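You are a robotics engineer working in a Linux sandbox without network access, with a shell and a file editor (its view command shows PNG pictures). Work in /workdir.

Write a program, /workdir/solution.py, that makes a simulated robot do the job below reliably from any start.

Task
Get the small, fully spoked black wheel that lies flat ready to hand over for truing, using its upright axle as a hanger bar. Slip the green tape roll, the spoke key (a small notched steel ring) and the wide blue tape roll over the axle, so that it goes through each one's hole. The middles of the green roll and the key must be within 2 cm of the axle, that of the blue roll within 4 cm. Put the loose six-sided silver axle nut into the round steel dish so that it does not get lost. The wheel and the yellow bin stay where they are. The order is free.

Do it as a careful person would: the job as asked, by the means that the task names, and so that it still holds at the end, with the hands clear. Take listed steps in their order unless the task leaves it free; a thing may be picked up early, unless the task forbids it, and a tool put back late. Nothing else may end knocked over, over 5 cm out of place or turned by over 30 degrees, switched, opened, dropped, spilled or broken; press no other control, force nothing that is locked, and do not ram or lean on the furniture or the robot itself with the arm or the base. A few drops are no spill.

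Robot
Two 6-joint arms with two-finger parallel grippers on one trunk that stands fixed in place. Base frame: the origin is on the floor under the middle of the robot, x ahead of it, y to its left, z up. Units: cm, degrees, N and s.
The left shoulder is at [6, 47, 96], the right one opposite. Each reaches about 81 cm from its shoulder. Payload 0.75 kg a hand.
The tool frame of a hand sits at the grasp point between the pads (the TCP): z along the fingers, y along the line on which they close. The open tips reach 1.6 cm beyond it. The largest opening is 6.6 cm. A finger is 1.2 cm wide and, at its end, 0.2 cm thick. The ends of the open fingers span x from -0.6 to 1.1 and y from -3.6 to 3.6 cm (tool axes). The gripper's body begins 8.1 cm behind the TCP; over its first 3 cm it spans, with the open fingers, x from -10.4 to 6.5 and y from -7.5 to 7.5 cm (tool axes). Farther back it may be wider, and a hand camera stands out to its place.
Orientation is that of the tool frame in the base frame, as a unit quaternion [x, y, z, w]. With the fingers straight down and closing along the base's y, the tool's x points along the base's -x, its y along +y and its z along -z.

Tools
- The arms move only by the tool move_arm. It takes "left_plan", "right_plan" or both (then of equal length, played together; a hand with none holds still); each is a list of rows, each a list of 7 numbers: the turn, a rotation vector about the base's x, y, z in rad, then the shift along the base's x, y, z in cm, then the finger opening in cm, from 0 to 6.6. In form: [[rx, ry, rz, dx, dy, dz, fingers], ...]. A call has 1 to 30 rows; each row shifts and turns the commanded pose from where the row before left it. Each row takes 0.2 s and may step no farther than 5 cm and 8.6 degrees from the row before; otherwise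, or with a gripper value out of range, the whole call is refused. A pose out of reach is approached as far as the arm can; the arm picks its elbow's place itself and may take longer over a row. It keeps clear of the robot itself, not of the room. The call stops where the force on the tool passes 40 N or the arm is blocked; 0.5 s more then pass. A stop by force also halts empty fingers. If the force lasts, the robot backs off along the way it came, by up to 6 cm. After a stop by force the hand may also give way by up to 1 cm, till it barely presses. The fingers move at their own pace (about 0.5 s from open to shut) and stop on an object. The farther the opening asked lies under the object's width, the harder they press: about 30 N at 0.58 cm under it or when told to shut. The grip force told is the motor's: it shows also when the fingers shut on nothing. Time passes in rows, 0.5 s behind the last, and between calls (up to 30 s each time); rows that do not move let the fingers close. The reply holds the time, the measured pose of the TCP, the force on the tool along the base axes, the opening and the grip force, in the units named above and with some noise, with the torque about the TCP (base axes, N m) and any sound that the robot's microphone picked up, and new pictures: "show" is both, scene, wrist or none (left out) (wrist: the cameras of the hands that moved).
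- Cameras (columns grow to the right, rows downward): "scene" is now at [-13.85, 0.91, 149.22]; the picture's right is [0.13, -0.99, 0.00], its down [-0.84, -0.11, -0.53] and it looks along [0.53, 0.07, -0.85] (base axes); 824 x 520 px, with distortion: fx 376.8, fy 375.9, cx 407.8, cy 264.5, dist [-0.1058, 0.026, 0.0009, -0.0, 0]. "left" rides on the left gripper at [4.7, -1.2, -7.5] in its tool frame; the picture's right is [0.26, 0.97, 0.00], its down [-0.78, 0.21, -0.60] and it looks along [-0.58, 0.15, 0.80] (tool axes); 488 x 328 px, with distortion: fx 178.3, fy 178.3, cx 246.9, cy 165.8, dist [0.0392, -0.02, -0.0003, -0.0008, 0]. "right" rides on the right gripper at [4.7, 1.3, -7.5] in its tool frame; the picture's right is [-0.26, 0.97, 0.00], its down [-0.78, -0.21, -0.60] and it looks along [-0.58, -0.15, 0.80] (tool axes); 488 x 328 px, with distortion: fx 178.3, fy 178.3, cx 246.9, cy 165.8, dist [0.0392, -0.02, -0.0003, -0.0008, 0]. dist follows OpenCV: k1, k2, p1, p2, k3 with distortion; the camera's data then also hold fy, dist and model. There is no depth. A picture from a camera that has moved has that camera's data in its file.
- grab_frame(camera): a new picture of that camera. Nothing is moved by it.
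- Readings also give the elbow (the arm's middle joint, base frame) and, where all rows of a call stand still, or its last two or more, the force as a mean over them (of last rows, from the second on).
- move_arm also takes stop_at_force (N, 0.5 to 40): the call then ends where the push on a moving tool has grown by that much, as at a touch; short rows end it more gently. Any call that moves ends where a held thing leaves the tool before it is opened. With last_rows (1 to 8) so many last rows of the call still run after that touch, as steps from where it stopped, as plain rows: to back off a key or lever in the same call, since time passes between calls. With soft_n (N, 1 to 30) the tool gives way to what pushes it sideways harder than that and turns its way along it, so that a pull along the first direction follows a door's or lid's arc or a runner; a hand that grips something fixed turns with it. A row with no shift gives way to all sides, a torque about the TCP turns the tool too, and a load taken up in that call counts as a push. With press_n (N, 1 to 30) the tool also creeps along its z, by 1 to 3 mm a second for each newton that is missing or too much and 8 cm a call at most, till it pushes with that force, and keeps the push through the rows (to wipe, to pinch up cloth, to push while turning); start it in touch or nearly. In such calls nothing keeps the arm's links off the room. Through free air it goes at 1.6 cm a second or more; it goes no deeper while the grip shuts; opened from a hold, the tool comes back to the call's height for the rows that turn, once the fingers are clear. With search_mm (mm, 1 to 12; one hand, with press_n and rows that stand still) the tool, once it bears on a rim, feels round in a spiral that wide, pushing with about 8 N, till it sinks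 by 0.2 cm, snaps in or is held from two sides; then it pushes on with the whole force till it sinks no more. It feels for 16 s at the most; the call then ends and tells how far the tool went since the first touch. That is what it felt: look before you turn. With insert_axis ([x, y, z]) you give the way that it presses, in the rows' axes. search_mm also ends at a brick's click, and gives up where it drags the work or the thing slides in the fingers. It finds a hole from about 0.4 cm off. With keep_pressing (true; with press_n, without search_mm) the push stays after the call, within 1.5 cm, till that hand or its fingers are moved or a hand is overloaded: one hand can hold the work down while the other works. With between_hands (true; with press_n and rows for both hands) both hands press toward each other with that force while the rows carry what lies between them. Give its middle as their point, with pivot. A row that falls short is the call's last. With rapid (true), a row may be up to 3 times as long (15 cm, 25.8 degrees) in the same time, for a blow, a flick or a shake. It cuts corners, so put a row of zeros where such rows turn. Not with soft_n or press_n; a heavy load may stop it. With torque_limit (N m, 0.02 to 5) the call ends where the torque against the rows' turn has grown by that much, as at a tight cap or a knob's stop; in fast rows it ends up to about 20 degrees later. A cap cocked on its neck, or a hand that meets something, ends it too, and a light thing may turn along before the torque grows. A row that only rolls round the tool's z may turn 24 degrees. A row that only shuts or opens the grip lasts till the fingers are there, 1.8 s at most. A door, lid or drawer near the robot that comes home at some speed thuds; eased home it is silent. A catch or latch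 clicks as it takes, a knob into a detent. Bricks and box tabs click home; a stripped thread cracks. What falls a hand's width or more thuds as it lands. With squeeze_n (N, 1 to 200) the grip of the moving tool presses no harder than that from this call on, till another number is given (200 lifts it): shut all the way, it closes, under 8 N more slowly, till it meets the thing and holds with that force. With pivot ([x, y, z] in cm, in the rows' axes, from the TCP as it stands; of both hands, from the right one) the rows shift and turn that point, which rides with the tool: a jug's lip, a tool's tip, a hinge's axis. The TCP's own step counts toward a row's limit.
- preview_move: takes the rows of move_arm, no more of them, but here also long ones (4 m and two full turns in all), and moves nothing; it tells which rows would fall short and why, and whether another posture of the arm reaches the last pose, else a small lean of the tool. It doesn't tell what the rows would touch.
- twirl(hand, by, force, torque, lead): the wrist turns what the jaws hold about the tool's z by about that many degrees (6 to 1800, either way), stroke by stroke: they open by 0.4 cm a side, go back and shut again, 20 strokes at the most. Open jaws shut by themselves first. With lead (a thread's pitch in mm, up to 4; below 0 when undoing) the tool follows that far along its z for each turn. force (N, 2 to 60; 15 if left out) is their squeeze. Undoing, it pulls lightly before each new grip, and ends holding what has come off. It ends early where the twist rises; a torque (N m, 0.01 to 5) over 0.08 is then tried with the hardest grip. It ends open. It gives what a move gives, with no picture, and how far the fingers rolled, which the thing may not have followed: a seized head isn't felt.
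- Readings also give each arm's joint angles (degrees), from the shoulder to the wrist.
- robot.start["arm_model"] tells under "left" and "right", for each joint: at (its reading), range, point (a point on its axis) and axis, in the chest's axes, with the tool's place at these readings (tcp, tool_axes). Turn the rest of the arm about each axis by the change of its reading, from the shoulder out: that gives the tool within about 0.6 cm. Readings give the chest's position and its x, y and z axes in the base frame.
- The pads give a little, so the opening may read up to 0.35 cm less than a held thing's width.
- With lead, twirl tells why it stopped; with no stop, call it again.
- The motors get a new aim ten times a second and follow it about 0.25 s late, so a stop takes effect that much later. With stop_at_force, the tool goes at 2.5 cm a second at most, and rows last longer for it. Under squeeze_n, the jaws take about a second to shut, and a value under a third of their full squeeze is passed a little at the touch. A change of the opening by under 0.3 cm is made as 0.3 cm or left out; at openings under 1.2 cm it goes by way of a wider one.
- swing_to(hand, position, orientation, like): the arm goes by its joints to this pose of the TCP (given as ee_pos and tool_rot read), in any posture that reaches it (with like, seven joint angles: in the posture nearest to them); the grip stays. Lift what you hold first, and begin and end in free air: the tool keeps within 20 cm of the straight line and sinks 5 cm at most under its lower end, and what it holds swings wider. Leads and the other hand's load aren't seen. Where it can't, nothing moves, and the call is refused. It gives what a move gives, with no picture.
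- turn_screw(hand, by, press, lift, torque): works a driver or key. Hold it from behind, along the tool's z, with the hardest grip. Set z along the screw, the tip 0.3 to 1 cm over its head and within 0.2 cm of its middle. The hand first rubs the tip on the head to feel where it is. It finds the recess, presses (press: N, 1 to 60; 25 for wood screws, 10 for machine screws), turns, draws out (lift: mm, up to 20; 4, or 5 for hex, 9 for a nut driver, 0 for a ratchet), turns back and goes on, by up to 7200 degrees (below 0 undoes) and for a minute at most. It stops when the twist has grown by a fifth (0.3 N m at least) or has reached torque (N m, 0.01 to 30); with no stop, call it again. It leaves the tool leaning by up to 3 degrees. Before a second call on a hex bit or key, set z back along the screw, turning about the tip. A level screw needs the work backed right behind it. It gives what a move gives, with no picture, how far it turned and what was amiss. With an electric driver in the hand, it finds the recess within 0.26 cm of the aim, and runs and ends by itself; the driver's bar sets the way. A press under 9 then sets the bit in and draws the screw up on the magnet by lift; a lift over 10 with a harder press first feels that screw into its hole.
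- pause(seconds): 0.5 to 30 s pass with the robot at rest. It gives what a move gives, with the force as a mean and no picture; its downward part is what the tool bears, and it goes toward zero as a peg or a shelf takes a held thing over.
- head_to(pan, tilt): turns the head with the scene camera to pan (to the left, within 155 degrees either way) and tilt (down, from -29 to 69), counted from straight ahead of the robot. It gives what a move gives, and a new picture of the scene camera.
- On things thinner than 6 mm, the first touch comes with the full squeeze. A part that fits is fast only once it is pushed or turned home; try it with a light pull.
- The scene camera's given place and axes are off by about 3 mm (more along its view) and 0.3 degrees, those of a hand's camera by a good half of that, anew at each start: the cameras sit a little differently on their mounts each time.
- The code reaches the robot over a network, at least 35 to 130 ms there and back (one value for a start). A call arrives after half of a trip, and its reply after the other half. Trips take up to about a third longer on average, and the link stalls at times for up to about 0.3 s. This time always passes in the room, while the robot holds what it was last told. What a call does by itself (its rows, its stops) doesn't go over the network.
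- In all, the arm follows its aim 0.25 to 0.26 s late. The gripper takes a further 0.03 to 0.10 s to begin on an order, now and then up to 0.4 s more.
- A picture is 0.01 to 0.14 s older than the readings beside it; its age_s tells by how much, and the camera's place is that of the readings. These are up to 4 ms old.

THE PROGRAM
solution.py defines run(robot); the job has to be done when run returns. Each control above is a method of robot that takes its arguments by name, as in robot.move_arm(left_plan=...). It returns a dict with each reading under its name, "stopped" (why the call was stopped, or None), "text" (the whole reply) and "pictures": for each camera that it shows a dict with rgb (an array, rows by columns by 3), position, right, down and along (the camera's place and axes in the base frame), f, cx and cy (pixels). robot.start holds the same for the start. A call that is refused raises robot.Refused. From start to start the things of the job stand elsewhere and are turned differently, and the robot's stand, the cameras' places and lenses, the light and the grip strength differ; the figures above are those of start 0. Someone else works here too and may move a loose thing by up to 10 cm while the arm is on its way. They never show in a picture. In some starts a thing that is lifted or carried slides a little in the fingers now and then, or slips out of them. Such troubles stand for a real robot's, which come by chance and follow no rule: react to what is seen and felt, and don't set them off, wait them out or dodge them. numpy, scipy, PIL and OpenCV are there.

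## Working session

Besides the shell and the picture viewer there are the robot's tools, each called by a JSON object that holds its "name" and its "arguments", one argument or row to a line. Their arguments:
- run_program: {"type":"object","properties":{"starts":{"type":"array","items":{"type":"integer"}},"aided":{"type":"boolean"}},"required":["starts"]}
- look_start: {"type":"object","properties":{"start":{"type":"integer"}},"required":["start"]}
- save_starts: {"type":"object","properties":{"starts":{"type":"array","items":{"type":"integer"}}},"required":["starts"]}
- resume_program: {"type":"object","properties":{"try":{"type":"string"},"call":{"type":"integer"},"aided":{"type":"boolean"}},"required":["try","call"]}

Start 0 reads:
time_s: 0.0
left_ee_pos: [26.77, 11.25, 111.87]
left_tool_rot: [0.001, 1.0, 0.005, -0.003]
left_ft_force: [0.7, -0.6, 0.1]
left_wrist_torque: [0.03, -0.02, 0.01]
left_width: 6.6
left_finger_force: 0.0
left_joint angles: [59.9, 13.2, 0.0, 61.3, 0.0, 106.1, 59.7]
left_elbow: [12.41, 35.99, 123.81]
right_ee_pos: [26.78, -11.15, 114.29]
right_tool_rot: [0.0, 1.0, -0.005, -0.003]
right_ft_force: [-0.3, 0.8, 1.1]
right_wrist_torque: [0.03, -0.04, -0.03]
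right_width: 6.6
right_finger_force: 0.1
right_joint angles: [59.9, 15.5, 0.0, 53.2, 0.0, 112.1, 59.9]
right_elbow: [12.89, -35.1, 123.3]
chest position: [-0.01, 0.02, 95.99]
chest axes: [[1.0, -0.0002, 0.0], [0.0002, 1.0, 0.0], [0.0, 0.0, 1.0]]
head pan, tilt: [7.5, 57.8]
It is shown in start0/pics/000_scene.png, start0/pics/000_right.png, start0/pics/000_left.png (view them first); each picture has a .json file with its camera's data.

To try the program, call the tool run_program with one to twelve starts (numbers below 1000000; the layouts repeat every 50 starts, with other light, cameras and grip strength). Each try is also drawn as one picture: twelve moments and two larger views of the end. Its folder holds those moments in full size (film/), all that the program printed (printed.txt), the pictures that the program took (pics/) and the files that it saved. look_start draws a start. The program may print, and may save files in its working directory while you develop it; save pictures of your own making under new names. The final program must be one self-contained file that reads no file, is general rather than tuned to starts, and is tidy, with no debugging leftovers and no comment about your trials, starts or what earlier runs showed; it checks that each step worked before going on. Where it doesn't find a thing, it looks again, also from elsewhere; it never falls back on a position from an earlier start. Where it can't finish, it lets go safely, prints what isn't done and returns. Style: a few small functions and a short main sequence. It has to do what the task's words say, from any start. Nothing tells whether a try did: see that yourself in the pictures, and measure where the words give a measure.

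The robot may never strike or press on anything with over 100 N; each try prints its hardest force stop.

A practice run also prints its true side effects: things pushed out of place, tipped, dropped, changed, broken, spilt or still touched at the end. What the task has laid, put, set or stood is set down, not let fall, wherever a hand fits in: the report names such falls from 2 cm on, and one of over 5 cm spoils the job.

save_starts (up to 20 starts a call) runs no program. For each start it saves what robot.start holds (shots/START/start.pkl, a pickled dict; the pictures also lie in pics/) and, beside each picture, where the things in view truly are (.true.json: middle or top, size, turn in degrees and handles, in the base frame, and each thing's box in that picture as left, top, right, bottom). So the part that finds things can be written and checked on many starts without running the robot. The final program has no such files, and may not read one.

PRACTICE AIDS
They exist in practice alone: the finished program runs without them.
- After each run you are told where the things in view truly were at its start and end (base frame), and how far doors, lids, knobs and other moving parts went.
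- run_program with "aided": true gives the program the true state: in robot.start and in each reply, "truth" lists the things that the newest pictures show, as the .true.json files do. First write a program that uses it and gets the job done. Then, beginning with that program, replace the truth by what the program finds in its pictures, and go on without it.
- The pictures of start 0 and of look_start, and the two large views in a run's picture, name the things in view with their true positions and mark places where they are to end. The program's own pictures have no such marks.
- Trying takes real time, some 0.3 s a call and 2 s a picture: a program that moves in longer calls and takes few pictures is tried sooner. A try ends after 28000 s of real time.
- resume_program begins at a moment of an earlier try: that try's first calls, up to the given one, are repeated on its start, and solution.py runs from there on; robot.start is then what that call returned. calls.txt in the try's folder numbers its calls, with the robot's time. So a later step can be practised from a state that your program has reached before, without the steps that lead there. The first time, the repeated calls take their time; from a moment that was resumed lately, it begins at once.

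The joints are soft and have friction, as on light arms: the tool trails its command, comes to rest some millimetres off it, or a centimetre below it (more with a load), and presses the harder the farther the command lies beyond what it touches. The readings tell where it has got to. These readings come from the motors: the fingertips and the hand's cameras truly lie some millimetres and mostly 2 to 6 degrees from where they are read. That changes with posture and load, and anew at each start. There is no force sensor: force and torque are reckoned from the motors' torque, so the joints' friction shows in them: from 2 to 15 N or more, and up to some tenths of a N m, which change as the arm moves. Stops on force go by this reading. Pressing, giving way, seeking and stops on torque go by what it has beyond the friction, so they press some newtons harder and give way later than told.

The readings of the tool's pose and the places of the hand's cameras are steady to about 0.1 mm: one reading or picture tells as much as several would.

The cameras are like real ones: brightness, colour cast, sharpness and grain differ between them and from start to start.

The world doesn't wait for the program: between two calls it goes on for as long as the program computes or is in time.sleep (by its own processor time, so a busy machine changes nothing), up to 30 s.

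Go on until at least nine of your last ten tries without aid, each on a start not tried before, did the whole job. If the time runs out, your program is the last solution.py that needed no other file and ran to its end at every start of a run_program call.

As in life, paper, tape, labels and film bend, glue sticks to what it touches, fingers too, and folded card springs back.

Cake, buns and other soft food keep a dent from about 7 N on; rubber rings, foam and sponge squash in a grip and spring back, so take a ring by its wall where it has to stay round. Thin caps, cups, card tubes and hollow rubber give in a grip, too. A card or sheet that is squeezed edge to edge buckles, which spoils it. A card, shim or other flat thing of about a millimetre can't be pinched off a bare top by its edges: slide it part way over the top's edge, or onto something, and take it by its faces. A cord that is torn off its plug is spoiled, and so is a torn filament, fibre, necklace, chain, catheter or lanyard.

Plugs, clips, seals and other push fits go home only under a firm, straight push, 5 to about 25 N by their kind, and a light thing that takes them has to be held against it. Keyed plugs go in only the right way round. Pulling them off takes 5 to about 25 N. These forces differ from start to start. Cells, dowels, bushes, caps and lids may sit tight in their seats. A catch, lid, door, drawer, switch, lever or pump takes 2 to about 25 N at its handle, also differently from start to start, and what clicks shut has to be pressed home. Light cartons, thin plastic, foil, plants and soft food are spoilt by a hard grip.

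```bash
cd /workdir; ls -laR . | head -50; cat start0/pics/*.json; nproc; free -g; python3 -V; pip list 2>/dev/null
```

```text
.:
total 16
drwxr-xr-x  4 agent agent 4096 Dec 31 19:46 .
drwxr-xr-x 22 root  root  4096 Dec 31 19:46 ..
drwxr-xr-x  2 agent agent 4096 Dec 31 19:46 pics
drwxr-xr-x  3 agent agent 4096 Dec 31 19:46 start0

./pics:
total 8
drwxr-xr-x 2 agent agent 4096 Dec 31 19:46 .
drwxr-xr-x 4 agent agent 4096 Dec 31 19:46 ..

./start0:
total 12
drwxr-xr-x 3 agent agent 4096 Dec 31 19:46 .
drwxr-xr-x 4 agent agent 4096 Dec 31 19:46 ..
drwxr-xr-x 2 agent agent 4096 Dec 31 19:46 pics

./start0/pics:
total 1044
drwxr-xr-x 2 agent agent   4096 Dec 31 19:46 .
drwxr-xr-x 3 agent agent   4096 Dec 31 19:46 ..
-rw-r--r-- 1 agent agent    273 Jan  1  1970 000_left.json
-rw-r--r-- 1 agent agent 239139 Jan  1  1970 000_left.png
-rw-r--r-- 1 agent agent    273 Jan  1  1970 000_right.json
-rw-r--r-- 1 agent agent 225707 Jan  1  1970 000_right.png
-rw-r--r-- 1 agent agent    271 Jan  1  1970 000_scene.json
-rw-r--r-- 1 agent agent 574088 Jan  1  1970 000_scene.png
{"position": [22.21, 9.89, 119.36], "right": [-0.2564, 0.9666, 0.0109], "down": [0.7787, 0.1998, 0.5947], "along": [0.5726, 0.1609, -0.8039], "f": 178.3, "cx": 246.9, "cy": 165.8, "fy": 178.3, "dist": [0.0392, -0.02, -0.0003, -0.0008, 0], "model": "radial", "age_s": 0.025}{"position": [22.14, -9.84, 121.85], "right": [0.2533, 0.9673, -0.012], "down": [0.7801, -0.197, 0.5938], "along": [0.572, -0.1598, -0.8046], "f": 178.3, "cx": 246.9, "cy": 165.8, "fy": 178.3, "dist": [0.0392, -0.02, -0.0003, -0.0008, 0], "model": "radial", "age_s": 0.023}{"position": [-13.85, 0.91, 149.22], "right": [0.1308, -0.9914, 0.0], "down": [-0.8389, -0.1107, -0.5328], "along": [0.5283, 0.0697, -0.8462], "f": 376.8, "cx": 407.8, "cy": 264.5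, "fy": 375.9, "dist": [-0.1058, 0.026, 0.0009, -0.0, 0], "model": "radial", "age_s": 0.024}2
               total        used        free      shared  buff/cache   available
Mem:               3           0           3           0           0           3
Swap:              0           0           0
Python 3.13.15
```

View /workdir/start0/pics/000_scene.png

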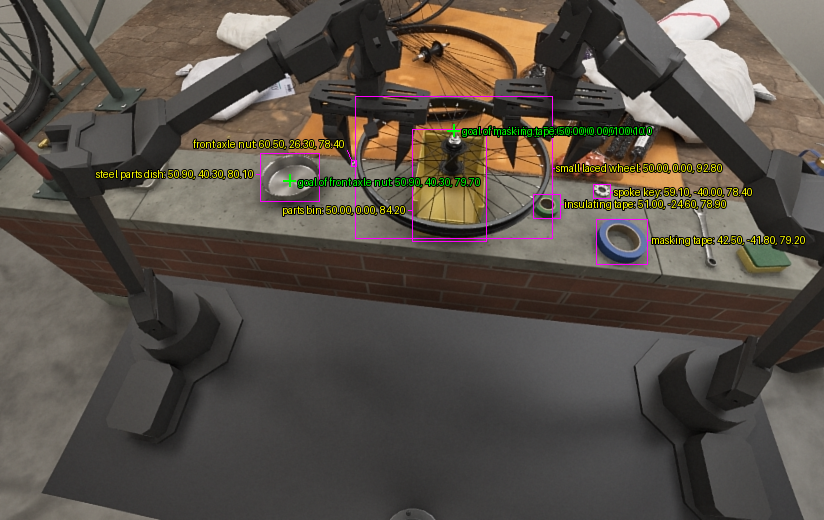

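View /workdir/start0/pics/000_right.png

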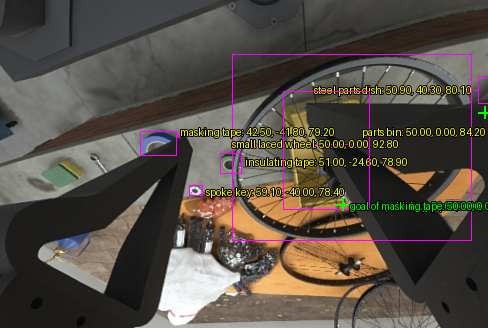

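View /workdir/start0/pics/000_left.png

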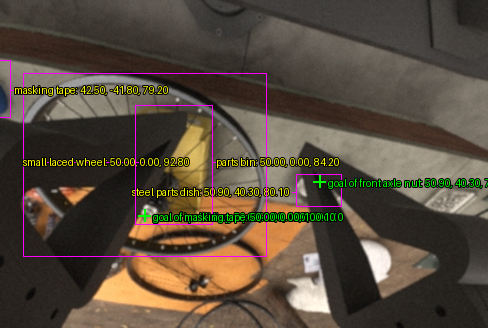

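{"name": "save_starts", "arguments": {
  "starts": [0,1,2,3,4,5,6,7,8,9,10,11,12,13,14,15,16,17,18,19]
}}

```text
shots/0: start.pkl, pics/000_scene.true.json, pics/000_right.true.json, pics/000_left.true.json
shots/1: start.pkl, pics/000_scene.true.json, pics/000_right.true.json, pics/000_left.true.json
shots/2: start.pkl, pics/000_scene.true.json, pics/000_right.true.json, pics/000_left.true.json
shots/3: start.pkl, pics/000_scene.true.json, pics/000_right.true.json, pics/000_left.true.json
shots/4: start.pkl, pics/000_scene.true.json, pics/000_right.true.json, pics/000_left.true.json
shots/5: start.pkl, pics/000_scene.true.json, pics/000_right.true.json, pics/000_left.true.json
shots/6: start.pkl, pics/000_scene.true.json, pics/000_right.true.json, pics/000_left.true.json
shots/7: start.pkl, pics/000_scene.true.json, pics/000_right.true.json, pics/000_left.true.json
shots/8: start.pkl, pics/000_scene.true.json, pics/000_right.true.json, pics/000_left.true.json
shots/9: start.pkl, pics/000_scene.true.json, pics/000_right.true.json, pics/000_left.true.json
shots/10: start.pkl, pics/000_scene.true.json, pics/000_right.true.json, pics/000_left.true.json
shots/11: start.pkl, pics/000_scene.true.json, pics/000_right.true.json, pics/000_left.true.json
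shots/12: start.pkl, pics/000_scene.true.json, pics/000_right.true.json, pics/000_left.true.json
shots/13: start.pkl, pics/000_scene.true.json, pics/000_right.true.json, pics/000_left.true.json
shots/14: start.pkl, pics/000_scene.true.json, pics/000_right.true.json, pics/000_left.true.json
shots/15: start.pkl, pics/000_scene.true.json, pics/000_right.true.json, pics/000_left.true.json
shots/16: start.pkl, pics/000_scene.true.json, pics/000_right.true.json, pics/000_left.true.json
shots/17: start.pkl, pics/000_scene.true.json, pics/000_right.true.json, pics/000_left.true.json
shots/18: start.pkl, pics/000_scene.true.json, pics/000_right.true.json, pics/000_left.true.json
shots/19: start.pkl, pics/000_scene.true.json, pics/000_right.true.json, pics/000_left.true.json
```

```bash
cd /workdir; ls -R shots | head -40; cat shots/0/pics/*scene*.true.json; python3 -c "
import numpy, scipy, cv2, PIL
print(numpy.__version__, scipy.__version__, cv2.__version__, PIL.__version__)"; python3 -c "import matplotlib"; python3 -c "import sklearn"; python3 -c "import torch"; which gcc g++ cc
```

```text
shots:
0
1
10
11
12
13
14
15
16
17
18
19
2
3
4
5
6
7
8
9

shots/0:
pics
start.pkl

shots/0/pics:
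000_left.json
000_left.png
000_left.true.json
000_right.json
000_right.png
000_right.true.json
000_scene.json
000_scene.png
000_scene.true.json

shots/1:
pics
start.pkl
{"time_s": 0.0, "things": [{"name": "front axle nut", "centre": [60.5, 26.3, 78.4], "size": [1.5, 1.3, 0.9], "yaw": -144.0, "tilt": 0, "foot_top_z": [78.0, 78.9], "box": [351, 160, 356, 166]}, {"name": "steel parts dish", "centre": [50.9, 40.3, 80.1], "size": [15.0, 14.6, 4.2], "yaw": -53.0, "tilt": 0, "foot_top_z": [78.0, 82.2], "box": [260, 153, 319, 201]}, {"name": "insulating tape", "centre": [51.0, -24.6, 78.9], "size": [6.2, 6.2, 1.9], "yaw": 44.0, "tilt": 0, "foot_top_z": [78.0, 79.9], "box": [533, 194, 560, 218]}, {"name": "small laced wheel", "centre": [50.0, 0.0, 92.8], "size": [41.9, 41.9, 14.0], "yaw": -90.0, "tilt": 0, "foot_top_z": [85.6, 99.9], "box": [355, 96, 552, 238]}, {"name": "spoke key", "centre": [59.1, -40.0, 78.4], "size": [4.0, 4.0, 0.9], "yaw": -95.0, "tilt": 0, "foot_top_z": [78.0, 78.9], "box": [593, 184, 610, 198]}, {"name": "masking tape", "centre": [42.5, -41.8, 79.2], "size": [11.2, 11.2, 2.5], "yaw": -28.0, "tilt": 0, "foot_top_z": [78.0, 80.5], "box": [596, 219, 647, 264]}, {"name": "parts bin", "centre": [50.0, 0.0, 84.2], "size": [15.0, 23.5, 12.5], "yaw": -90.0, "tilt": 0, "foot_top_z": [78.0, 90.5], "handles": [[38.6, 0.0, 84.5]], "box": [412, 129, 486, 241]}]}2.3.5 1.16.1 4.12.0 12.3.0Traceback (most recent call last):
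  File "<string>", line 1, in <module>
    import matplotlib
ModuleNotFoundError: No module named 'matplotlib'
Traceback (most recent call last):
  File "<string>", line 1, in <module>
    import sklearn
ModuleNotFoundError: No module named 'sklearn'
Traceback (most recent call last):
  File "<string>", line 1, in <module>
    import torch
ModuleNotFoundError: No module named 'torch'
which: no gcc in (/usr/local/sbin:/usr/local/bin:/usr/sbin:/usr/bin:/sbin:/bin)
which: no g++ in (/usr/local/sbin:/usr/local/bin:/usr/sbin:/usr/bin:/sbin:/bin)
which: no cc in (/usr/local/sbin:/usr/local/bin:/usr/sbin:/usr/bin:/sbin:/bin)
```

{"name": "save_starts", "arguments": {
  "starts": [20,21,22,23,24,25,26,27,28,29,30,31,32,33,34,35,36,37,38,39]
}}

```text
shots/20: start.pkl, pics/000_scene.true.json, pics/000_right.true.json, pics/000_left.true.json
shots/21: start.pkl, pics/000_scene.true.json, pics/000_right.true.json, pics/000_left.true.json
shots/22: start.pkl, pics/000_scene.true.json, pics/000_right.true.json, pics/000_left.true.json
shots/23: start.pkl, pics/000_scene.true.json, pics/000_right.true.json, pics/000_left.true.json
shots/24: start.pkl, pics/000_scene.true.json, pics/000_right.true.json, pics/000_left.true.json
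shots/25: start.pkl, pics/000_scene.true.json, pics/000_right.true.json, pics/000_left.true.json
shots/26: start.pkl, pics/000_scene.true.json, pics/000_right.true.json, pics/000_left.true.json
shots/27: start.pkl, pics/000_scene.true.json, pics/000_right.true.json, pics/000_left.true.json
shots/28: start.pkl, pics/000_scene.true.json, pics/000_right.true.json, pics/000_left.true.json
shots/29: start.pkl, pics/000_scene.true.json, pics/000_right.true.json, pics/000_left.true.json
shots/30: start.pkl, pics/000_scene.true.json, pics/000_right.true.json, pics/000_left.true.json
shots/31: start.pkl, pics/000_scene.true.json, pics/000_right.true.json, pics/000_left.true.json
shots/32: start.pkl, pics/000_scene.true.json, pics/000_right.true.json, pics/000_left.true.json
shots/33: start.pkl, pics/000_scene.true.json, pics/000_right.true.json, pics/000_left.true.json
shots/34: start.pkl, pics/000_scene.true.json, pics/000_right.true.json, pics/000_left.true.json
shots/35: start.pkl, pics/000_scene.true.json, pics/000_right.true.json, pics/000_left.true.json
shots/36: start.pkl, pics/000_scene.true.json, pics/000_right.true.json, pics/000_left.true.json
shots/37: start.pkl, pics/000_scene.true.json, pics/000_right.true.json, pics/000_left.true.json
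shots/38: start.pkl, pics/000_scene.true.json, pics/000_right.true.json, pics/000_left.true.json
shots/39: start.pkl, pics/000_scene.true.json, pics/000_right.true.json, pics/000_left.true.json
```

```bash
cd /workdir; cat > tools_list.py <<'E'
import json,pickle,glob,os
for s in sorted(int(x) for x in os.listdir('shots')):
    d=pickle.load(open(f'shots/{s}/start.pkl','rb'))
    th={}
    for c in ('scene','left','right'):
        for t in json.load(open(f'shots/{s}/pics/000_{c}.true.json'))['things']: th[t['name']]=t
    print(s,' | '.join(f"{k[:9]} {v['centre']} {v['yaw']:.0f}" for k,v in sorted(th.items())))
E
python3 tools_list.py; python3 - <<'E'
import pickle
d=pickle.load(open('/workdir/shots/0/start.pkl','rb'))
for k,v in d.items():
    if k=='pictures':
        for c,p in v.items(): print(c,{a:(b if a!='rgb' else b.shape) for a,b in p.items()})
    else: print(k,repr(v))
E
```

```text
0 front axl [60.5, 26.3, 78.4] -144 | insulatin [51.0, -24.6, 78.9] 44 | masking t [42.5, -41.8, 79.2] -28 | parts bin [50.0, 0.0, 84.2] -90 | small lac [50.0, 0.0, 92.8] -90 | spoke key [59.1, -40.0, 78.4] -95 | steel par [50.9, 40.3, 80.1] -53
1 front axl [45.8, 26.8, 78.4] 92 | insulatin [48.3, -41.8, 78.9] -12 | masking t [45.0, -52.3, 79.2] -90 | parts bin [45.0, -5.0, 84.2] -90 | small lac [45.0, -5.0, 92.8] -90 | spoke key [47.3, -26.8, 78.4] -75 | steel par [37.2, 46.9, 80.1] 76
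2 front axl [60.3, 43.9, 78.4] 148 | insulatin [43.8, -18.6, 78.9] 162 | masking t [46.0, -41.7, 79.2] -106 | parts bin [50.0, -5.0, 84.2] -90 | small lac [50.0, -5.0, 92.8] -90 | spoke key [56.9, -26.1, 78.4] -43 | steel par [44.7, 41.0, 80.1] 56
3 front axl [53.4, 11.3, 78.4] -70 | insulatin [34.9, -47.4, 78.9] 111 | masking t [45.0, -60.3, 79.2] -90 | parts bin [45.0, -10.0, 84.2] -90 | reflector [63.2, -46.4, 81.1] -90 | small lac [45.0, -10.0, 92.8] -90 | spoke key [42.1, -38.3, 78.4] -159 | steel par [39.1, 36.5, 80.1] -41
4 front axl [53.8, 20.1, 78.4] 125 | insulatin [40.9, -25.0, 78.9] 11 | masking t [53.8, -38.3, 79.2] 171 | parts bin [50.0, -5.0, 84.2] -90 | small lac [50.0, -5.0, 92.8] -90 | spoke key [56.1, -25.9, 78.4] -132 | steel par [48.6, 48.3, 80.1] 100
5 front axl [45.4, 15.5, 78.4] -135 | insulatin [34.0, -36.7, 78.9] -80 | masking t [35.0, -49.6, 79.2] -10 | parts bin [40.0, -5.0, 84.2] -90 | small lac [40.0, -5.0, 92.8] -90 | spoke key [46.1, -26.5, 78.4] 41 | steel par [35.1, 39.2, 80.1] -14
6 front axl [59.1, 47.0, 78.4] 165 | insulatin [49.7, -23.3, 78.9] -33 | masking t [45.7, -46.2, 79.2] 25 | parts bin [50.0, -5.0, 84.2] -90 | small lac [50.0, -5.0, 92.8] -90 | spoke key [59.5, -23.9, 78.4] 33 | steel par [44.8, 57.4, 80.1] -33
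7 front axl [54.7, 49.2, 78.4] -178 | insulatin [36.0, -15.8, 78.9] -141 | masking t [40.6, -31.7, 79.2] 38 | parts bin [45.0, 0.0, 84.2] -90 | small lac [45.0, 0.0, 92.8] -90 | spoke key [52.4, -17.4, 78.4] 42 | steel par [43.7, 68.7, 80.1] 104
8 front axl [54.6, 39.9, 78.4] 105 | insulatin [45.0, -24.4, 78.9] -51 | masking t [37.3, -51.7, 79.2] 21 | parts bin [45.0, -10.0, 84.2] -90 | small lac [45.0, -10.0, 92.8] -90 | spoke key [42.0, -33.9, 78.4] 88 | steel par [36.6, 47.4, 80.1] -101
9 front axl [44.4, 31.5, 78.4] 142 | insulatin [32.9, -27.4, 78.9] 24 | masking t [43.1, -49.9, 79.2] 144 | parts bin [45.0, -10.0, 84.2] -90 | small lac [45.0, -10.0, 92.8] -90 | spoke key [51.0, -22.8, 78.4] -39 | steel par [42.2, 52.4, 80.1] 120
10 front axl [39.3, 41.0, 78.4] -78 | insulatin [35.4, -18.3, 78.9] 55 | masking t [41.7, -42.9, 79.2] -45 | parts bin [45.0, -5.0, 84.2] -90 | small lac [45.0, -5.0, 92.8] -90 | spoke key [54.9, -17.4, 78.4] 66 | steel par [50.5, 62.0, 80.1] -2
11 front axl [45.3, 42.4, 78.4] 25 | insulatin [36.1, -17.4, 78.9] 165 | masking t [47.6, -39.8, 79.2] -84 | parts bin [45.0, 0.0, 84.2] -90 | small lac [45.0, 0.0, 92.8] -90 | spoke key [52.5, -18.6, 78.4] -66 | steel par [46.9, 65.1, 80.1] -96
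12 front axl [33.0, 34.2, 78.4] 116 | insulatin [35.3, -22.4, 78.9] 69 | masking t [32.6, -45.7, 79.2] -66 | parts bin [40.0, -5.0, 84.2] -90 | small lac [40.0, -5.0, 92.8] -90 | spoke key [46.8, -25.0, 78.4] 179 | steel par [40.3, 54.1, 80.1] 161
13 front axl [55.4, 42.2, 78.4] 11 | insulatin [33.7, -30.4, 78.9] -55 | masking t [48.9, -41.3, 79.2] -62 | parts bin [45.0, -5.0, 84.2] -90 | small lac [45.0, -5.0, 92.8] -90 | spoke key [49.5, -20.2, 78.4] -76 | steel par [39.6, 55.3, 80.1] 70
14 front axl [49.9, 29.4, 78.4] 121 | insulatin [29.2, -36.8, 78.9] 58 | masking t [38.4, -50.7, 79.2] 172 | parts bin [40.0, -5.0, 84.2] -90 | small lac [40.0, -5.0, 92.8] -90 | spoke key [39.0, -28.8, 78.4] -10 | steel par [32.4, 48.3, 80.1] -175
15 front axl [44.7, 29.9, 78.4] -128 | insulatin [35.0, -37.6, 78.9] 178 | masking t [46.3, -43.6, 79.2] 178 | parts bin [45.0, -5.0, 84.2] -90 | small lac [45.0, -5.0, 92.8] -90 | spoke key [45.2, -25.9, 78.4] -176 | steel par [41.6, 53.7, 80.1] 175
16 front axl [49.2, 6.3, 78.4] 47 | insulatin [41.4, -32.2, 78.9] -71 | masking t [45.0, -53.4, 79.2] -90 | parts bin [45.0, -5.0, 84.2] -90 | small lac [45.0, -5.0, 92.8] -90 | spoke key [45.9, -42.7, 78.4] -117 | steel par [41.4, 37.8, 80.1] -81
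17 front axl [45.7, 29.7, 78.4] -105 | insulatin [32.9, -27.7, 78.9] 8 | masking t [31.7, -41.9, 79.2] -145 | parts bin [40.0, -5.0, 84.2] -90 | small lac [40.0, -5.0, 92.8] -90 | spoke key [39.1, -17.9, 78.4] 119 | steel par [43.8, 53.6, 80.1] 52
18 front axl [47.0, 16.3, 78.4] 112 | insulatin [43.2, -36.3, 78.9] -109 | masking t [45.0, -48.9, 79.2] -90 | parts bin [45.0, 0.0, 84.2] -90 | small lac [45.0, 0.0, 92.8] -90 | spoke key [46.4, -24.0, 78.4] 114 | steel par [37.4, 45.9, 80.1] -106
19 front axl [42.4, 19.2, 78.4] 88 | insulatin [40.9, -39.7, 78.9] 80 | masking t [45.0, -56.3, 79.2] -90 | parts bin [45.0, -5.0, 84.2] -90 | small lac [45.0, -5.0, 92.8] -90 | spoke key [52.8, -46.7, 78.4] -2 | steel par [47.8, 34.1, 80.1] -23
20 front axl [51.1, 19.3, 78.4] 172 | insulatin [42.7, -39.7, 78.9] 101 | masking t [50.0, -50.9, 79.2] -90 | parts bin [50.0, 0.0, 84.2] -90 | small lac [50.0, 0.0, 92.8] -90 | spoke key [58.0, -41.2, 78.4] -74 | steel par [42.0, 41.6, 80.1] -113
21 front axl [58.7, 34.5, 78.4] 124 | insulatin [38.5, -29.9, 78.9] -70 | masking t [53.0, -36.9, 79.2] -26 | parts bin [50.0, -5.0, 84.2] -90 | small lac [50.0, -5.0, 92.8] -90 | spoke key [47.6, -19.0, 78.4] -119 | steel par [50.2, 54.0, 80.1] 129
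22 front axl [48.6, 30.3, 78.4] -6 | insulatin [38.1, -26.0, 78.9] -154 | masking t [46.0, -41.2, 79.2] 49 | parts bin [50.0, 0.0, 84.2] -90 | small lac [50.0, 0.0, 92.8] -90 | spoke key [47.2, -14.5, 78.4] -11 | steel par [44.1, 51.1, 80.1] 143
23 front axl [41.7, 34.5, 78.4] -11 | insulatin [44.4, -28.2, 78.9] 52 | masking t [41.8, -44.5, 79.2] -45 | parts bin [40.0, 0.0, 84.2] -90 | small lac [40.0, 0.0, 92.8] -90 | spoke key [32.4, -16.3, 78.4] -160 | steel par [33.4, 48.6, 80.1] 35
24 front axl [50.7, 7.5, 78.4] -147 | insulatin [41.3, -40.7, 78.9] 20 | masking t [45.0, -60.4, 79.2] -90 | parts bin [45.0, -5.0, 84.2] -90 | small lac [45.0, -5.0, 92.8] -90 | spoke key [51.0, -36.2, 78.4] -169 | steel par [42.8, 21.2, 80.1] -97
25 front axl [51.7, 43.4, 78.4] -128 | insulatin [36.1, -28.3, 78.9] -9 | masking t [41.1, -54.4, 79.2] -131 | parts bin [45.0, -10.0, 84.2] -90 | small lac [45.0, -10.0, 92.8] -90 | spoke key [45.6, -29.4, 78.4] -92 | steel par [38.0, 43.3, 80.1] -94
26 front axl [51.5, 48.5, 78.4] 70 | insulatin [49.7, -16.8, 78.9] 12 | masking t [50.4, -37.4, 79.2] 174 | parts bin [50.0, 0.0, 84.2] -90 | small lac [50.0, 0.0, 92.8] -90 | spoke key [50.3, -26.1, 78.4] 115 | steel par [48.1, 62.5, 80.1] -66
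27 front axl [52.4, 28.3, 78.4] 107 | insulatin [41.3, -24.9, 78.9] 85 | masking t [41.1, -47.2, 79.2] -75 | parts bin [45.0, -10.0, 84.2] -90 | small lac [45.0, -10.0, 92.8] -90 | spoke key [47.5, -34.6, 78.4] -122 | steel par [37.7, 39.2, 80.1] -84
28 front axl [50.1, 5.5, 78.4] 75 | insulatin [34.1, -50.8, 78.9] -114 | masking t [47.6, -55.6, 79.2] 84 | small lac [45.0, -10.0, 92.8] -90 | spoke key [51.2, -37.7, 78.4] 107 | steel par [41.3, 37.6, 80.1] -54
29 front axl [53.7, 39.7, 78.4] 39 | insulatin [40.5, -22.2, 78.9] -51 | masking t [46.4, -49.1, 79.2] -97 | parts bin [45.0, -5.0, 84.2] -90 | small lac [45.0, -5.0, 92.8] -90 | spoke key [53.4, -22.2, 78.4] -34 | steel par [51.5, 58.1, 80.1] -48
30 front axl [55.4, 33.3, 78.4] 53 | insulatin [38.2, -20.1, 78.9] 119 | masking t [49.3, -42.7, 79.2] -82 | parts bin [50.0, -5.0, 84.2] -90 | small lac [50.0, -5.0, 92.8] -90 | spoke key [60.2, -16.8, 78.4] -92 | steel par [45.8, 59.9, 80.1] -135
31 front axl [54.7, 28.6, 78.4] -131 | insulatin [34.1, -21.1, 78.9] 94 | masking t [38.0, -34.9, 79.2] 174 | parts bin [45.0, -5.0, 84.2] -90 | small lac [45.0, -5.0, 92.8] -90 | spoke key [54.9, -24.8, 78.4] 27 | steel par [43.9, 58.1, 80.1] -25
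32 front axl [60.7, 32.9, 78.4] -117 | insulatin [39.4, -32.6, 78.9] -126 | masking t [50.0, -54.8, 79.2] -90 | parts bin [50.0, -5.0, 84.2] -90 | small lac [50.0, -5.0, 92.8] -90 | spoke key [41.8, -43.4, 78.4] -59 | steel par [46.4, 41.9, 80.1] 165
33 front axl [39.1, 36.5, 78.4] -3 | insulatin [35.0, -34.9, 78.9] 147 | masking t [49.7, -39.0, 79.2] -85 | parts bin [45.0, -5.0, 84.2] -90 | small lac [45.0, -5.0, 92.8] -90 | spoke key [53.7, -19.7, 78.4] 53 | steel par [53.2, 54.4, 80.1] 161
34 front axl [39.1, 15.3, 78.4] -117 | insulatin [28.9, -38.2, 78.9] -49 | masking t [40.0, -59.8, 79.2] -90 | parts bin [40.0, -5.0, 84.2] -90 | reflector [58.2, -41.4, 81.1] -90 | small lac [40.0, -5.0, 92.8] -90 | spoke key [45.6, -48.9, 78.4] 54 | steel par [42.5, 38.0, 80.1] 177
35 front axl [50.4, 25.0, 78.4] 2 | insulatin [31.4, -30.2, 78.9] -105 | masking t [40.9, -47.8, 79.2] 80 | parts bin [40.0, -5.0, 84.2] -90 | small lac [40.0, -5.0, 92.8] -90 | spoke key [44.8, -27.1, 78.4] -53 | steel par [34.2, 28.8, 80.1] -85
36 front axl [44.0, 16.1, 78.4] 156 | insulatin [36.7, -30.2, 78.9] 54 | masking t [45.0, -48.0, 79.2] -90 | parts bin [45.0, 0.0, 84.2] -90 | small lac [45.0, 0.0, 92.8] -90 | spoke key [51.9, -23.2, 78.4] 40 | steel par [44.8, 26.7, 80.1] -88
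37 front axl [36.2, 29.7, 78.4] 139 | insulatin [34.9, -31.8, 78.9] -175 | masking t [36.1, -48.9, 79.2] -174 | parts bin [40.0, -5.0, 84.2] -90 | reflector [58.3, -41.4, 81.1] -90 | small lac [40.0, -5.0, 92.8] -90 | spoke key [49.1, -42.7, 78.4] 160 | steel par [34.7, 47.4, 80.1] -127
38 front axl [35.5, 16.4, 78.4] -9 | insulatin [41.2, -48.5, 78.9] 2 | masking t [40.0, -59.1, 79.2] -90 | nipple tr [40.5, 77.0, 78.8] -90 | parts bin [40.0, -10.0, 84.2] -90 | reflector [58.2, -46.4, 81.1] -90 | small lac [40.0, -10.0, 92.8] -90 | spoke key [37.6, -39.5, 78.4] 85 | steel par [38.4, 33.6, 80.1] 171
39 front axl [38.4, 31.7, 78.4] 77 | insulatin [40.6, -23.8, 78.9] -159 | masking t [48.3, -51.0, 79.2] 99 | parts bin [50.0, -5.0, 84.2] -90 | small lac [50.0, -5.0, 92.8] -90 | spoke key [50.0, -36.7, 78.4] -144 | steel par [46.8, 45.0, 80.1] -93
stopped None
text 'time_s: 0.0\nleft_ee_pos: [26.77, 11.25, 111.87]\nleft_tool_rot: [0.001, 1.0, 0.005, -0.003]\nleft_ft_force: [0.7, -0.6, 0.1]\nleft_wrist_torque: [0.03, -0.02, 0.01]\nleft_width: 6.6\nleft_finger_force: 0.0\nleft_joint angles: [59.9, 13.2, 0.0, 61.3, 0.0, 106.1, 59.7]\nleft_elbow: [12.41, 35.99, 123.81]\nright_ee_pos: [26.78, -11.15, 114.29]\nright_tool_rot: [0.0, 1.0, -0.005, -0.003]\nright_ft_force: [-0.3, 0.8, 1.1]\nright_wrist_torque: [0.03, -0.04, -0.03]\nright_width: 6.6\nright_finger_force: 0.1\nright_joint angles: [59.9, 15.5, 0.0, 53.2, 0.0, 112.1, 59.9]\nright_elbow: [12.89, -35.1, 123.3]\nchest position: [-0.01, 0.02, 95.99]\nchest axes: [[1.0, -0.0002, 0.0], [0.0002, 1.0, 0.0], [0.0, 0.0, 1.0]]\nhead pan, tilt: [7.5, 57.8]'
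time_s 0.0
left_ee_pos [26.77, 11.25, 111.87]
left_tool_rot [0.001, 1.0, 0.005, -0.003]
left_ft_force [0.7, -0.6, 0.1]
left_wrist_torque [0.03, -0.02, 0.01]
left_width 6.6
left_finger_force 0.0
left_joint angles [59.9, 13.2, 0.0, 61.3, 0.0, 106.1, 59.7]
left_elbow [12.41, 35.99, 123.81]
right_ee_pos [26.78, -11.15, 114.29]
right_tool_rot [0.0, 1.0, -0.005, -0.003]
right_ft_force [-0.3, 0.8, 1.1]
right_wrist_torque [0.03, -0.04, -0.03]
right_width 6.6
right_finger_force 0.1
right_joint angles [59.9, 15.5, 0.0, 53.2, 0.0, 112.1, 59.9]
right_elbow [12.89, -35.1, 123.3]
chest position [-0.01, 0.02, 95.99]
chest axes [[1.0, -0.0002, 0.0], [0.0002, 1.0, 0.0], [0.0, 0.0, 1.0]]
head pan, tilt [7.5, 57.8]
scene {'position': array([-13.85,   0.91, 149.22]), 'right': array([ 0.1308, -0.9914,  0.    ]), 'down': array([-0.8389, -0.1107, -0.5328]), 'along': array([ 0.5283,  0.0697, -0.8462]), 'f': 376.8, 'cx': 407.8, 'cy': 264.5, 'fy': 375.9, 'dist': array([-0.1058,  0.026 ,  0.0009, -0.    ,  0.    ]), 'model': 'radial', 'age_s': 0.024, 'rgb': (520, 824, 3)}
right {'position': array([ 22.14,  -9.84, 121.85]), 'right': array([ 0.2533,  0.9673, -0.012 ]), 'down': array([ 0.7801, -0.197 ,  0.5938]), 'along': array([ 0.572 , -0.1598, -0.8046]), 'f': 178.3, 'cx': 246.9, 'cy': 165.8, 'fy': 178.3, 'dist': array([ 0.0392, -0.02  , -0.0003, -0.0008,  0.    ]), 'model': 'radial', 'age_s': 0.023, 'rgb': (328, 488, 3)}
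left {'position': array([ 22.21,   9.89, 119.36]), 'right': array([-0.2564,  0.9666,  0.0109]), 'down': array([0.7787, 0.1998, 0.5947]), 'along': array([ 0.5726,  0.1609, -0.8039]), 'f': 178.3, 'cx': 246.9, 'cy': 165.8, 'fy': 178.3, 'dist': array([ 0.0392, -0.02  , -0.0003, -0.0008,  0.    ]), 'model': 'radial', 'age_s': 0.025, 'rgb': (328, 488, 3)}
arm_model {'left': {'at': [59.87, 13.24, 0.0, 61.31, -0.03, 106.11, 59.72], 'range': [[-175.0, 175.0], [-104.0, 70.0], [0.0, 0.0], [2.0, 178.0], [-175.0, 175.0], [-105.0, 126.0], [-175.0, 175.0]], 'point': [[6.0, 47.0, -4.8], [6.0, 47.0, 0.0], [6.0, 47.0, 0.0], [12.36, 36.04, 27.84], [22.04, 19.37, 33.17], [26.88, 11.04, 35.83], [26.82, 11.14, 25.36]], 'axis': [[0.0, 0.0, -1.0], [0.8649, 0.502, 0.0], [0.0, 0.0, 0.0], [0.8649, 0.502, 0.0], [-0.4839, 0.8336, -0.2664], [0.8648, 0.5022, 0.0006], [0.0053, -0.0103, 0.9999]], 'slides': [False, False, False, False, False, False, False], 'tcp': [26.78, 11.24, 15.86], 'tool_axes': [[-1.0, 0.0015, 0.0045], [0.0016, 0.9999, 0.0103], [-0.0045, 0.0103, -0.9999]]}, 'right': {'at': [59.91, 15.45, 0.0, 53.2, 0.03, 112.05, 59.85], 'range': [[-175.0, 175.0], [-104.0, 70.0], [0.0, 0.0], [2.0, 178.0], [-175.0, 175.0], [-105.0, 126.0], [-175.0, 175.0]], 'point': [[6.0, -47.0, -4.81], [6.0, -47.0, 0.0], [6.0, -47.0, 0.0], [12.89, -35.12, 27.33], [22.22, -19.0, 34.61], [26.89, -10.94, 38.25], [26.83, -11.05, 27.78]], 'axis': [[0.0, 0.0, 1.0], [-0.8652, 0.5014, 0.0], [0.0, 0.0, 0.0], [-0.8652, 0.5014, 0.0], [0.467, 0.8058, 0.3641], [-0.8653, 0.5012, 0.0005], [-0.0066, -0.0103, -0.9999]], 'slides': [False, False, False, False, False, False, False], 'tcp': [26.77, -11.15, 18.28], 'tool_axes': [[-1.0, -0.0003, 0.0058], [-0.0004, 0.9999, -0.0103], [-0.0058, -0.0103, -0.9999]]}}
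```

```bash
cd /workdir; mkdir -p v; python3 - <<'E'
import pickle,cv2,numpy as np
def load(s): return pickle.load(open(f'shots/{s}/start.pkl','rb'))
for g in range(5):
    ims=[]
    for s in range(g*8,g*8+8):
        d=load(s); im=d['pictures']['scene']['rgb'][40:330].copy()
        cv2.putText(im,str(s),(5,25),0,0.9,(255,255,0),2); ims.append(im)
    cv2.imwrite(f'v/g{g}.png',np.vstack([np.hstack(ims[i:i+2]) for i in range(0,8,2)])[...,::-1])
im=load(0)['pictures']['scene']['rgb']
cv2.imwrite('v/z0.png',cv2.resize(im[80:290,240:700],None,fx=3.5,fy=3.5,interpolation=cv2.INTER_CUBIC)[...,::-1])
for s in range(40):
    d=load(s); print(s,d['head pan, tilt'],d['chest position'],d['chest axes'][0],d['left_ee_pos'],d['right_ee_pos'],d['pictures']['scene']['position'],d['pictures']['scene']['f'],d['pictures']['right']['f'])
E
```

```text
0 [7.5, 57.8] [-0.01, 0.02, 95.99] [1.0, -0.0002, 0.0] [26.77, 11.25, 111.87] [26.78, -11.15, 114.29] [-13.85   0.91 149.22] 376.8 178.3
1 [-1.0, 47.5] [-0.01, -0.0, 95.99] [1.0, -0.0002, 0.0] [27.58, 9.21, 111.87] [25.81, -13.27, 111.86] [-1.2780e+01 -1.3000e-01  1.5055e+02] 401.9 178.3
2 [-3.9, 51.9] [-0.01, -0.01, 95.99] [1.0, 0.0, 0.0] [27.62, 9.06, 111.83] [26.34, -12.19, 111.89] [-13.19  -0.5  149.96] 478.0 178.3
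3 [-0.3, 50.2] [0.02, -0.01, 96.01] [1.0, -0.0002, 0.0] [39.67, 46.98, 111.48] [32.5, -36.06, 112.0] [-1.3020e+01 -4.0000e-02  1.5019e+02] 456.0 178.3
4 [-2.0, 49.1] [-0.0, -0.0, 96.02] [1.0, 0.0, 0.0] [28.11, 7.38, 111.77] [25.76, -13.26, 111.91] [-12.92  -0.27 150.33] 397.8 178.3
5 [-5.4, 48.4] [-0.02, 0.0, 96.0] [1.0, 0.0, 0.0] [39.69, 46.97, 111.5] [29.65, -19.38, 111.99] [-12.88  -0.74 150.44] 397.6 178.3
6 [6.3, 46.7] [-0.0, 0.01, 96.01] [1.0, -0.0002, 0.0] [26.17, 12.61, 111.86] [31.39, -16.42, 111.94] [-12.76   0.88 150.67] 443.2 178.3
7 [8.8, 41.7] [0.0, -0.0, 96.0] [1.0, 0.0, 0.0] [29.61, 19.52, 115.1] [28.2, -7.18, 111.78] [-12.41   1.28 151.39] 466.9 178.3
8 [-2.8, 46.3] [-0.02, -0.0, 96.0] [1.0, -0.0002, 0.0] [28.04, 7.52, 111.81] [29.94, -18.91, 114.0] [-12.69  -0.4  150.72] 426.3 178.3
9 [3.1, 50.2] [-0.02, 0.01, 95.99] [1.0, -0.0002, 0.0] [27.23, 10.07, 111.85] [28.61, -20.91, 112.02] [-13.03   0.43 150.18] 457.2 178.3
10 [8.3, 39.4] [0.01, 0.0, 95.99] [1.0, -0.0002, 0.0] [26.17, 12.55, 111.96] [26.92, -10.78, 111.83] [-12.25   1.23 151.72] 387.1 178.3
11 [11.4, 42.0] [0.02, -0.02, 96.0] [1.0, -0.0002, 0.0] [30.62, 17.83, 111.91] [28.08, -7.35, 111.82] [-12.5    1.65 151.34] 450.4 178.3
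12 [2.4, 55.0] [0.0, -0.0, 96.0] [1.0, -0.0002, 0.0] [28.12, 7.28, 111.81] [31.24, -16.78, 111.88] [-13.49   0.3  149.57] 375.4 178.3
13 [9.0, 49.5] [-0.01, -0.01, 96.0] [1.0, -0.0002, 0.0] [27.2, 10.12, 111.83] [26.66, -11.45, 115.02] [-13.05   1.21 150.28] 459.3 178.3
14 [2.9, 50.7] [-0.01, -0.01, 96.0] [1.0, 0.0, 0.0] [28.76, 4.02, 111.73] [28.87, -20.57, 111.96] [-13.07   0.38 150.13] 413.3 178.3
15 [5.1, 48.9] [-0.02, 0.01, 95.99] [1.0, -0.0002, 0.0] [28.48, 5.72, 111.75] [26.57, -11.67, 111.84] [-12.93   0.69 150.37] 426.1 178.3
16 [-10.7, 41.7] [0.01, 0.01, 96.0] [1.0, -0.0002, 0.0] [30.07, 47.01, 115.84] [28.81, -20.63, 115.46] [-12.47  -1.56 151.38] 377.6 178.3
17 [-0.7, 45.9] [0.02, 0.0, 96.01] [1.0, 0.0, 0.0] [27.02, 10.7, 111.88] [30.85, -17.44, 111.95] [-1.2640e+01 -9.0000e-02  1.5078e+02] 395.6 178.3
18 [7.0, 40.5] [-0.01, 0.01, 95.99] [1.0, -0.0002, 0.0] [27.77, 8.5, 111.79] [31.31, -16.59, 111.89] [-12.3    1.04 151.55] 390.9 178.3
19 [-4.3, 41.8] [-0.0, 0.01, 96.01] [1.0, -0.0002, 0.0] [28.53, 5.61, 111.75] [28.66, -20.83, 111.93] [-12.35  -0.62 151.36] 456.3 178.3
20 [6.4, 51.7] [0.01, 0.01, 96.0] [1.0, 0.0, 0.0] [28.63, 4.97, 111.75] [28.88, -20.53, 111.99] [-13.21   0.85 149.99] 364.7 178.3
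21 [3.2, 42.6] [-0.02, 0.02, 96.0] [1.0, -0.0002, 0.0] [27.68, 8.77, 111.83] [25.52, -13.69, 114.89] [-12.4    0.46 151.25] 469.4 178.3
22 [10.7, 53.0] [0.0, -0.01, 96.0] [1.0, -0.0002, 0.0] [27.29, 9.97, 111.86] [27.42, -9.4, 111.76] [-13.41   1.39 149.82] 418.3 178.3
23 [3.2, 54.8] [-0.01, -0.0, 95.99] [1.0, 0.0, 0.0] [27.29, 10.1, 114.15] [26.26, -12.3, 111.91] [-13.47   0.41 149.6 ] 415.3 178.3
24 [-18.9, 50.4] [0.01, 0.0, 96.01] [1.0, 0.0, 0.0] [39.69, 46.94, 111.64] [28.54, -20.99, 111.96] [-13.45  -2.49 150.16] 389.1 178.3
25 [-7.6, 51.8] [-0.0, 0.0, 96.0] [1.0, 0.0, 0.0] [27.73, 8.7, 111.83] [29.06, -20.3, 112.0] [-13.24  -1.   149.97] 366.9 178.3
26 [10.6, 56.5] [-0.0, -0.0, 95.98] [1.0, -0.0002, 0.0] [29.94, 19.03, 111.94] [27.28, -9.88, 111.84] [-13.77   1.3  149.37] 461.0 178.3
27 [-1.0, 48.4] [0.0, -0.0, 96.01] [1.0, 0.0, 0.0] [28.58, 5.21, 111.83] [28.9, -20.54, 111.95] [-1.2860e+01 -1.4000e-01  1.5043e+02] 443.2 178.3
28 [-1.0, 53.6] [0.01, -0.01, 96.01] [1.0, 0.0, 0.0] [30.05, 46.97, 115.78] [28.48, -30.7, 118.86] [-1.3350e+01 -1.2000e-01  1.4974e+02] 389.6 178.3
29 [-1.0, 45.5] [0.01, 0.01, 96.0] [1.0, -0.0002, 0.0] [27.91, 8.16, 111.83] [27.25, -9.89, 111.84] [-1.2610e+01 -1.4000e-01  1.5084e+02] 456.1 178.3
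30 [0.7, 42.3] [0.01, 0.01, 96.0] [1.0, -0.0002, 0.0] [27.44, 9.57, 111.86] [26.58, -11.74, 111.87] [-1.2360e+01  1.0000e-01  1.5129e+02] 385.6 178.3
31 [7.2, 40.4] [0.01, -0.0, 95.99] [1.0, -0.0002, 0.0] [27.3, 9.97, 111.86] [25.45, -13.89, 115.12] [-12.3    1.07 151.58] 376.7 178.3
32 [1.5, 49.3] [-0.01, 0.0, 95.99] [1.0, 0.0, 0.0] [27.92, 8.11, 111.78] [28.97, -20.44, 111.93] [-12.93   0.2  150.32] 391.9 178.3
33 [3.2, 53.9] [-0.01, -0.02, 96.0] [1.0, -0.0002, 0.0] [28.12, 7.27, 111.77] [30.72, -17.69, 111.93] [-13.4    0.41 149.7 ] 422.3 178.3
34 [2.4, 46.3] [0.0, -0.01, 96.02] [1.0, -0.0002, 0.0] [39.69, 47.03, 111.45] [35.07, -29.65, 111.93] [-12.68   0.33 150.73] 403.6 178.3
35 [-0.2, 46.5] [-0.01, -0.0, 96.0] [1.0, -0.0002, 0.0] [28.71, 4.55, 111.8] [30.39, -18.26, 111.97] [-1.269e+01 -2.000e-02  1.507e+02] 466.3 178.3
36 [-20.1, 48.9] [0.0, 0.01, 95.99] [1.0, -0.0002, 0.0] [28.64, 4.95, 111.82] [30.41, -18.2, 111.91] [-13.38  -2.68 150.36] 375.0 178.3
37 [5.9, 45.3] [0.01, 0.0, 95.99] [1.0, 0.0, 0.0] [27.94, 8.1, 111.81] [34.34, -28.44, 112.0] [-12.64   0.83 150.86] 433.8 178.3
38 [0.6, 51.7] [0.0, -0.01, 95.99] [1.0, -0.0002, 0.0] [39.69, 46.91, 111.54] [39.42, -40.8, 111.98] [-1.3160e+01  8.0000e-02  1.4999e+02] 360.3 178.3
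39 [5.2, 56.3] [0.0, -0.01, 96.0] [1.0, 0.0, 0.0] [27.87, 8.06, 111.77] [30.66, -17.78, 111.88] [-13.65   0.65 149.41] 422.3 178.3
```

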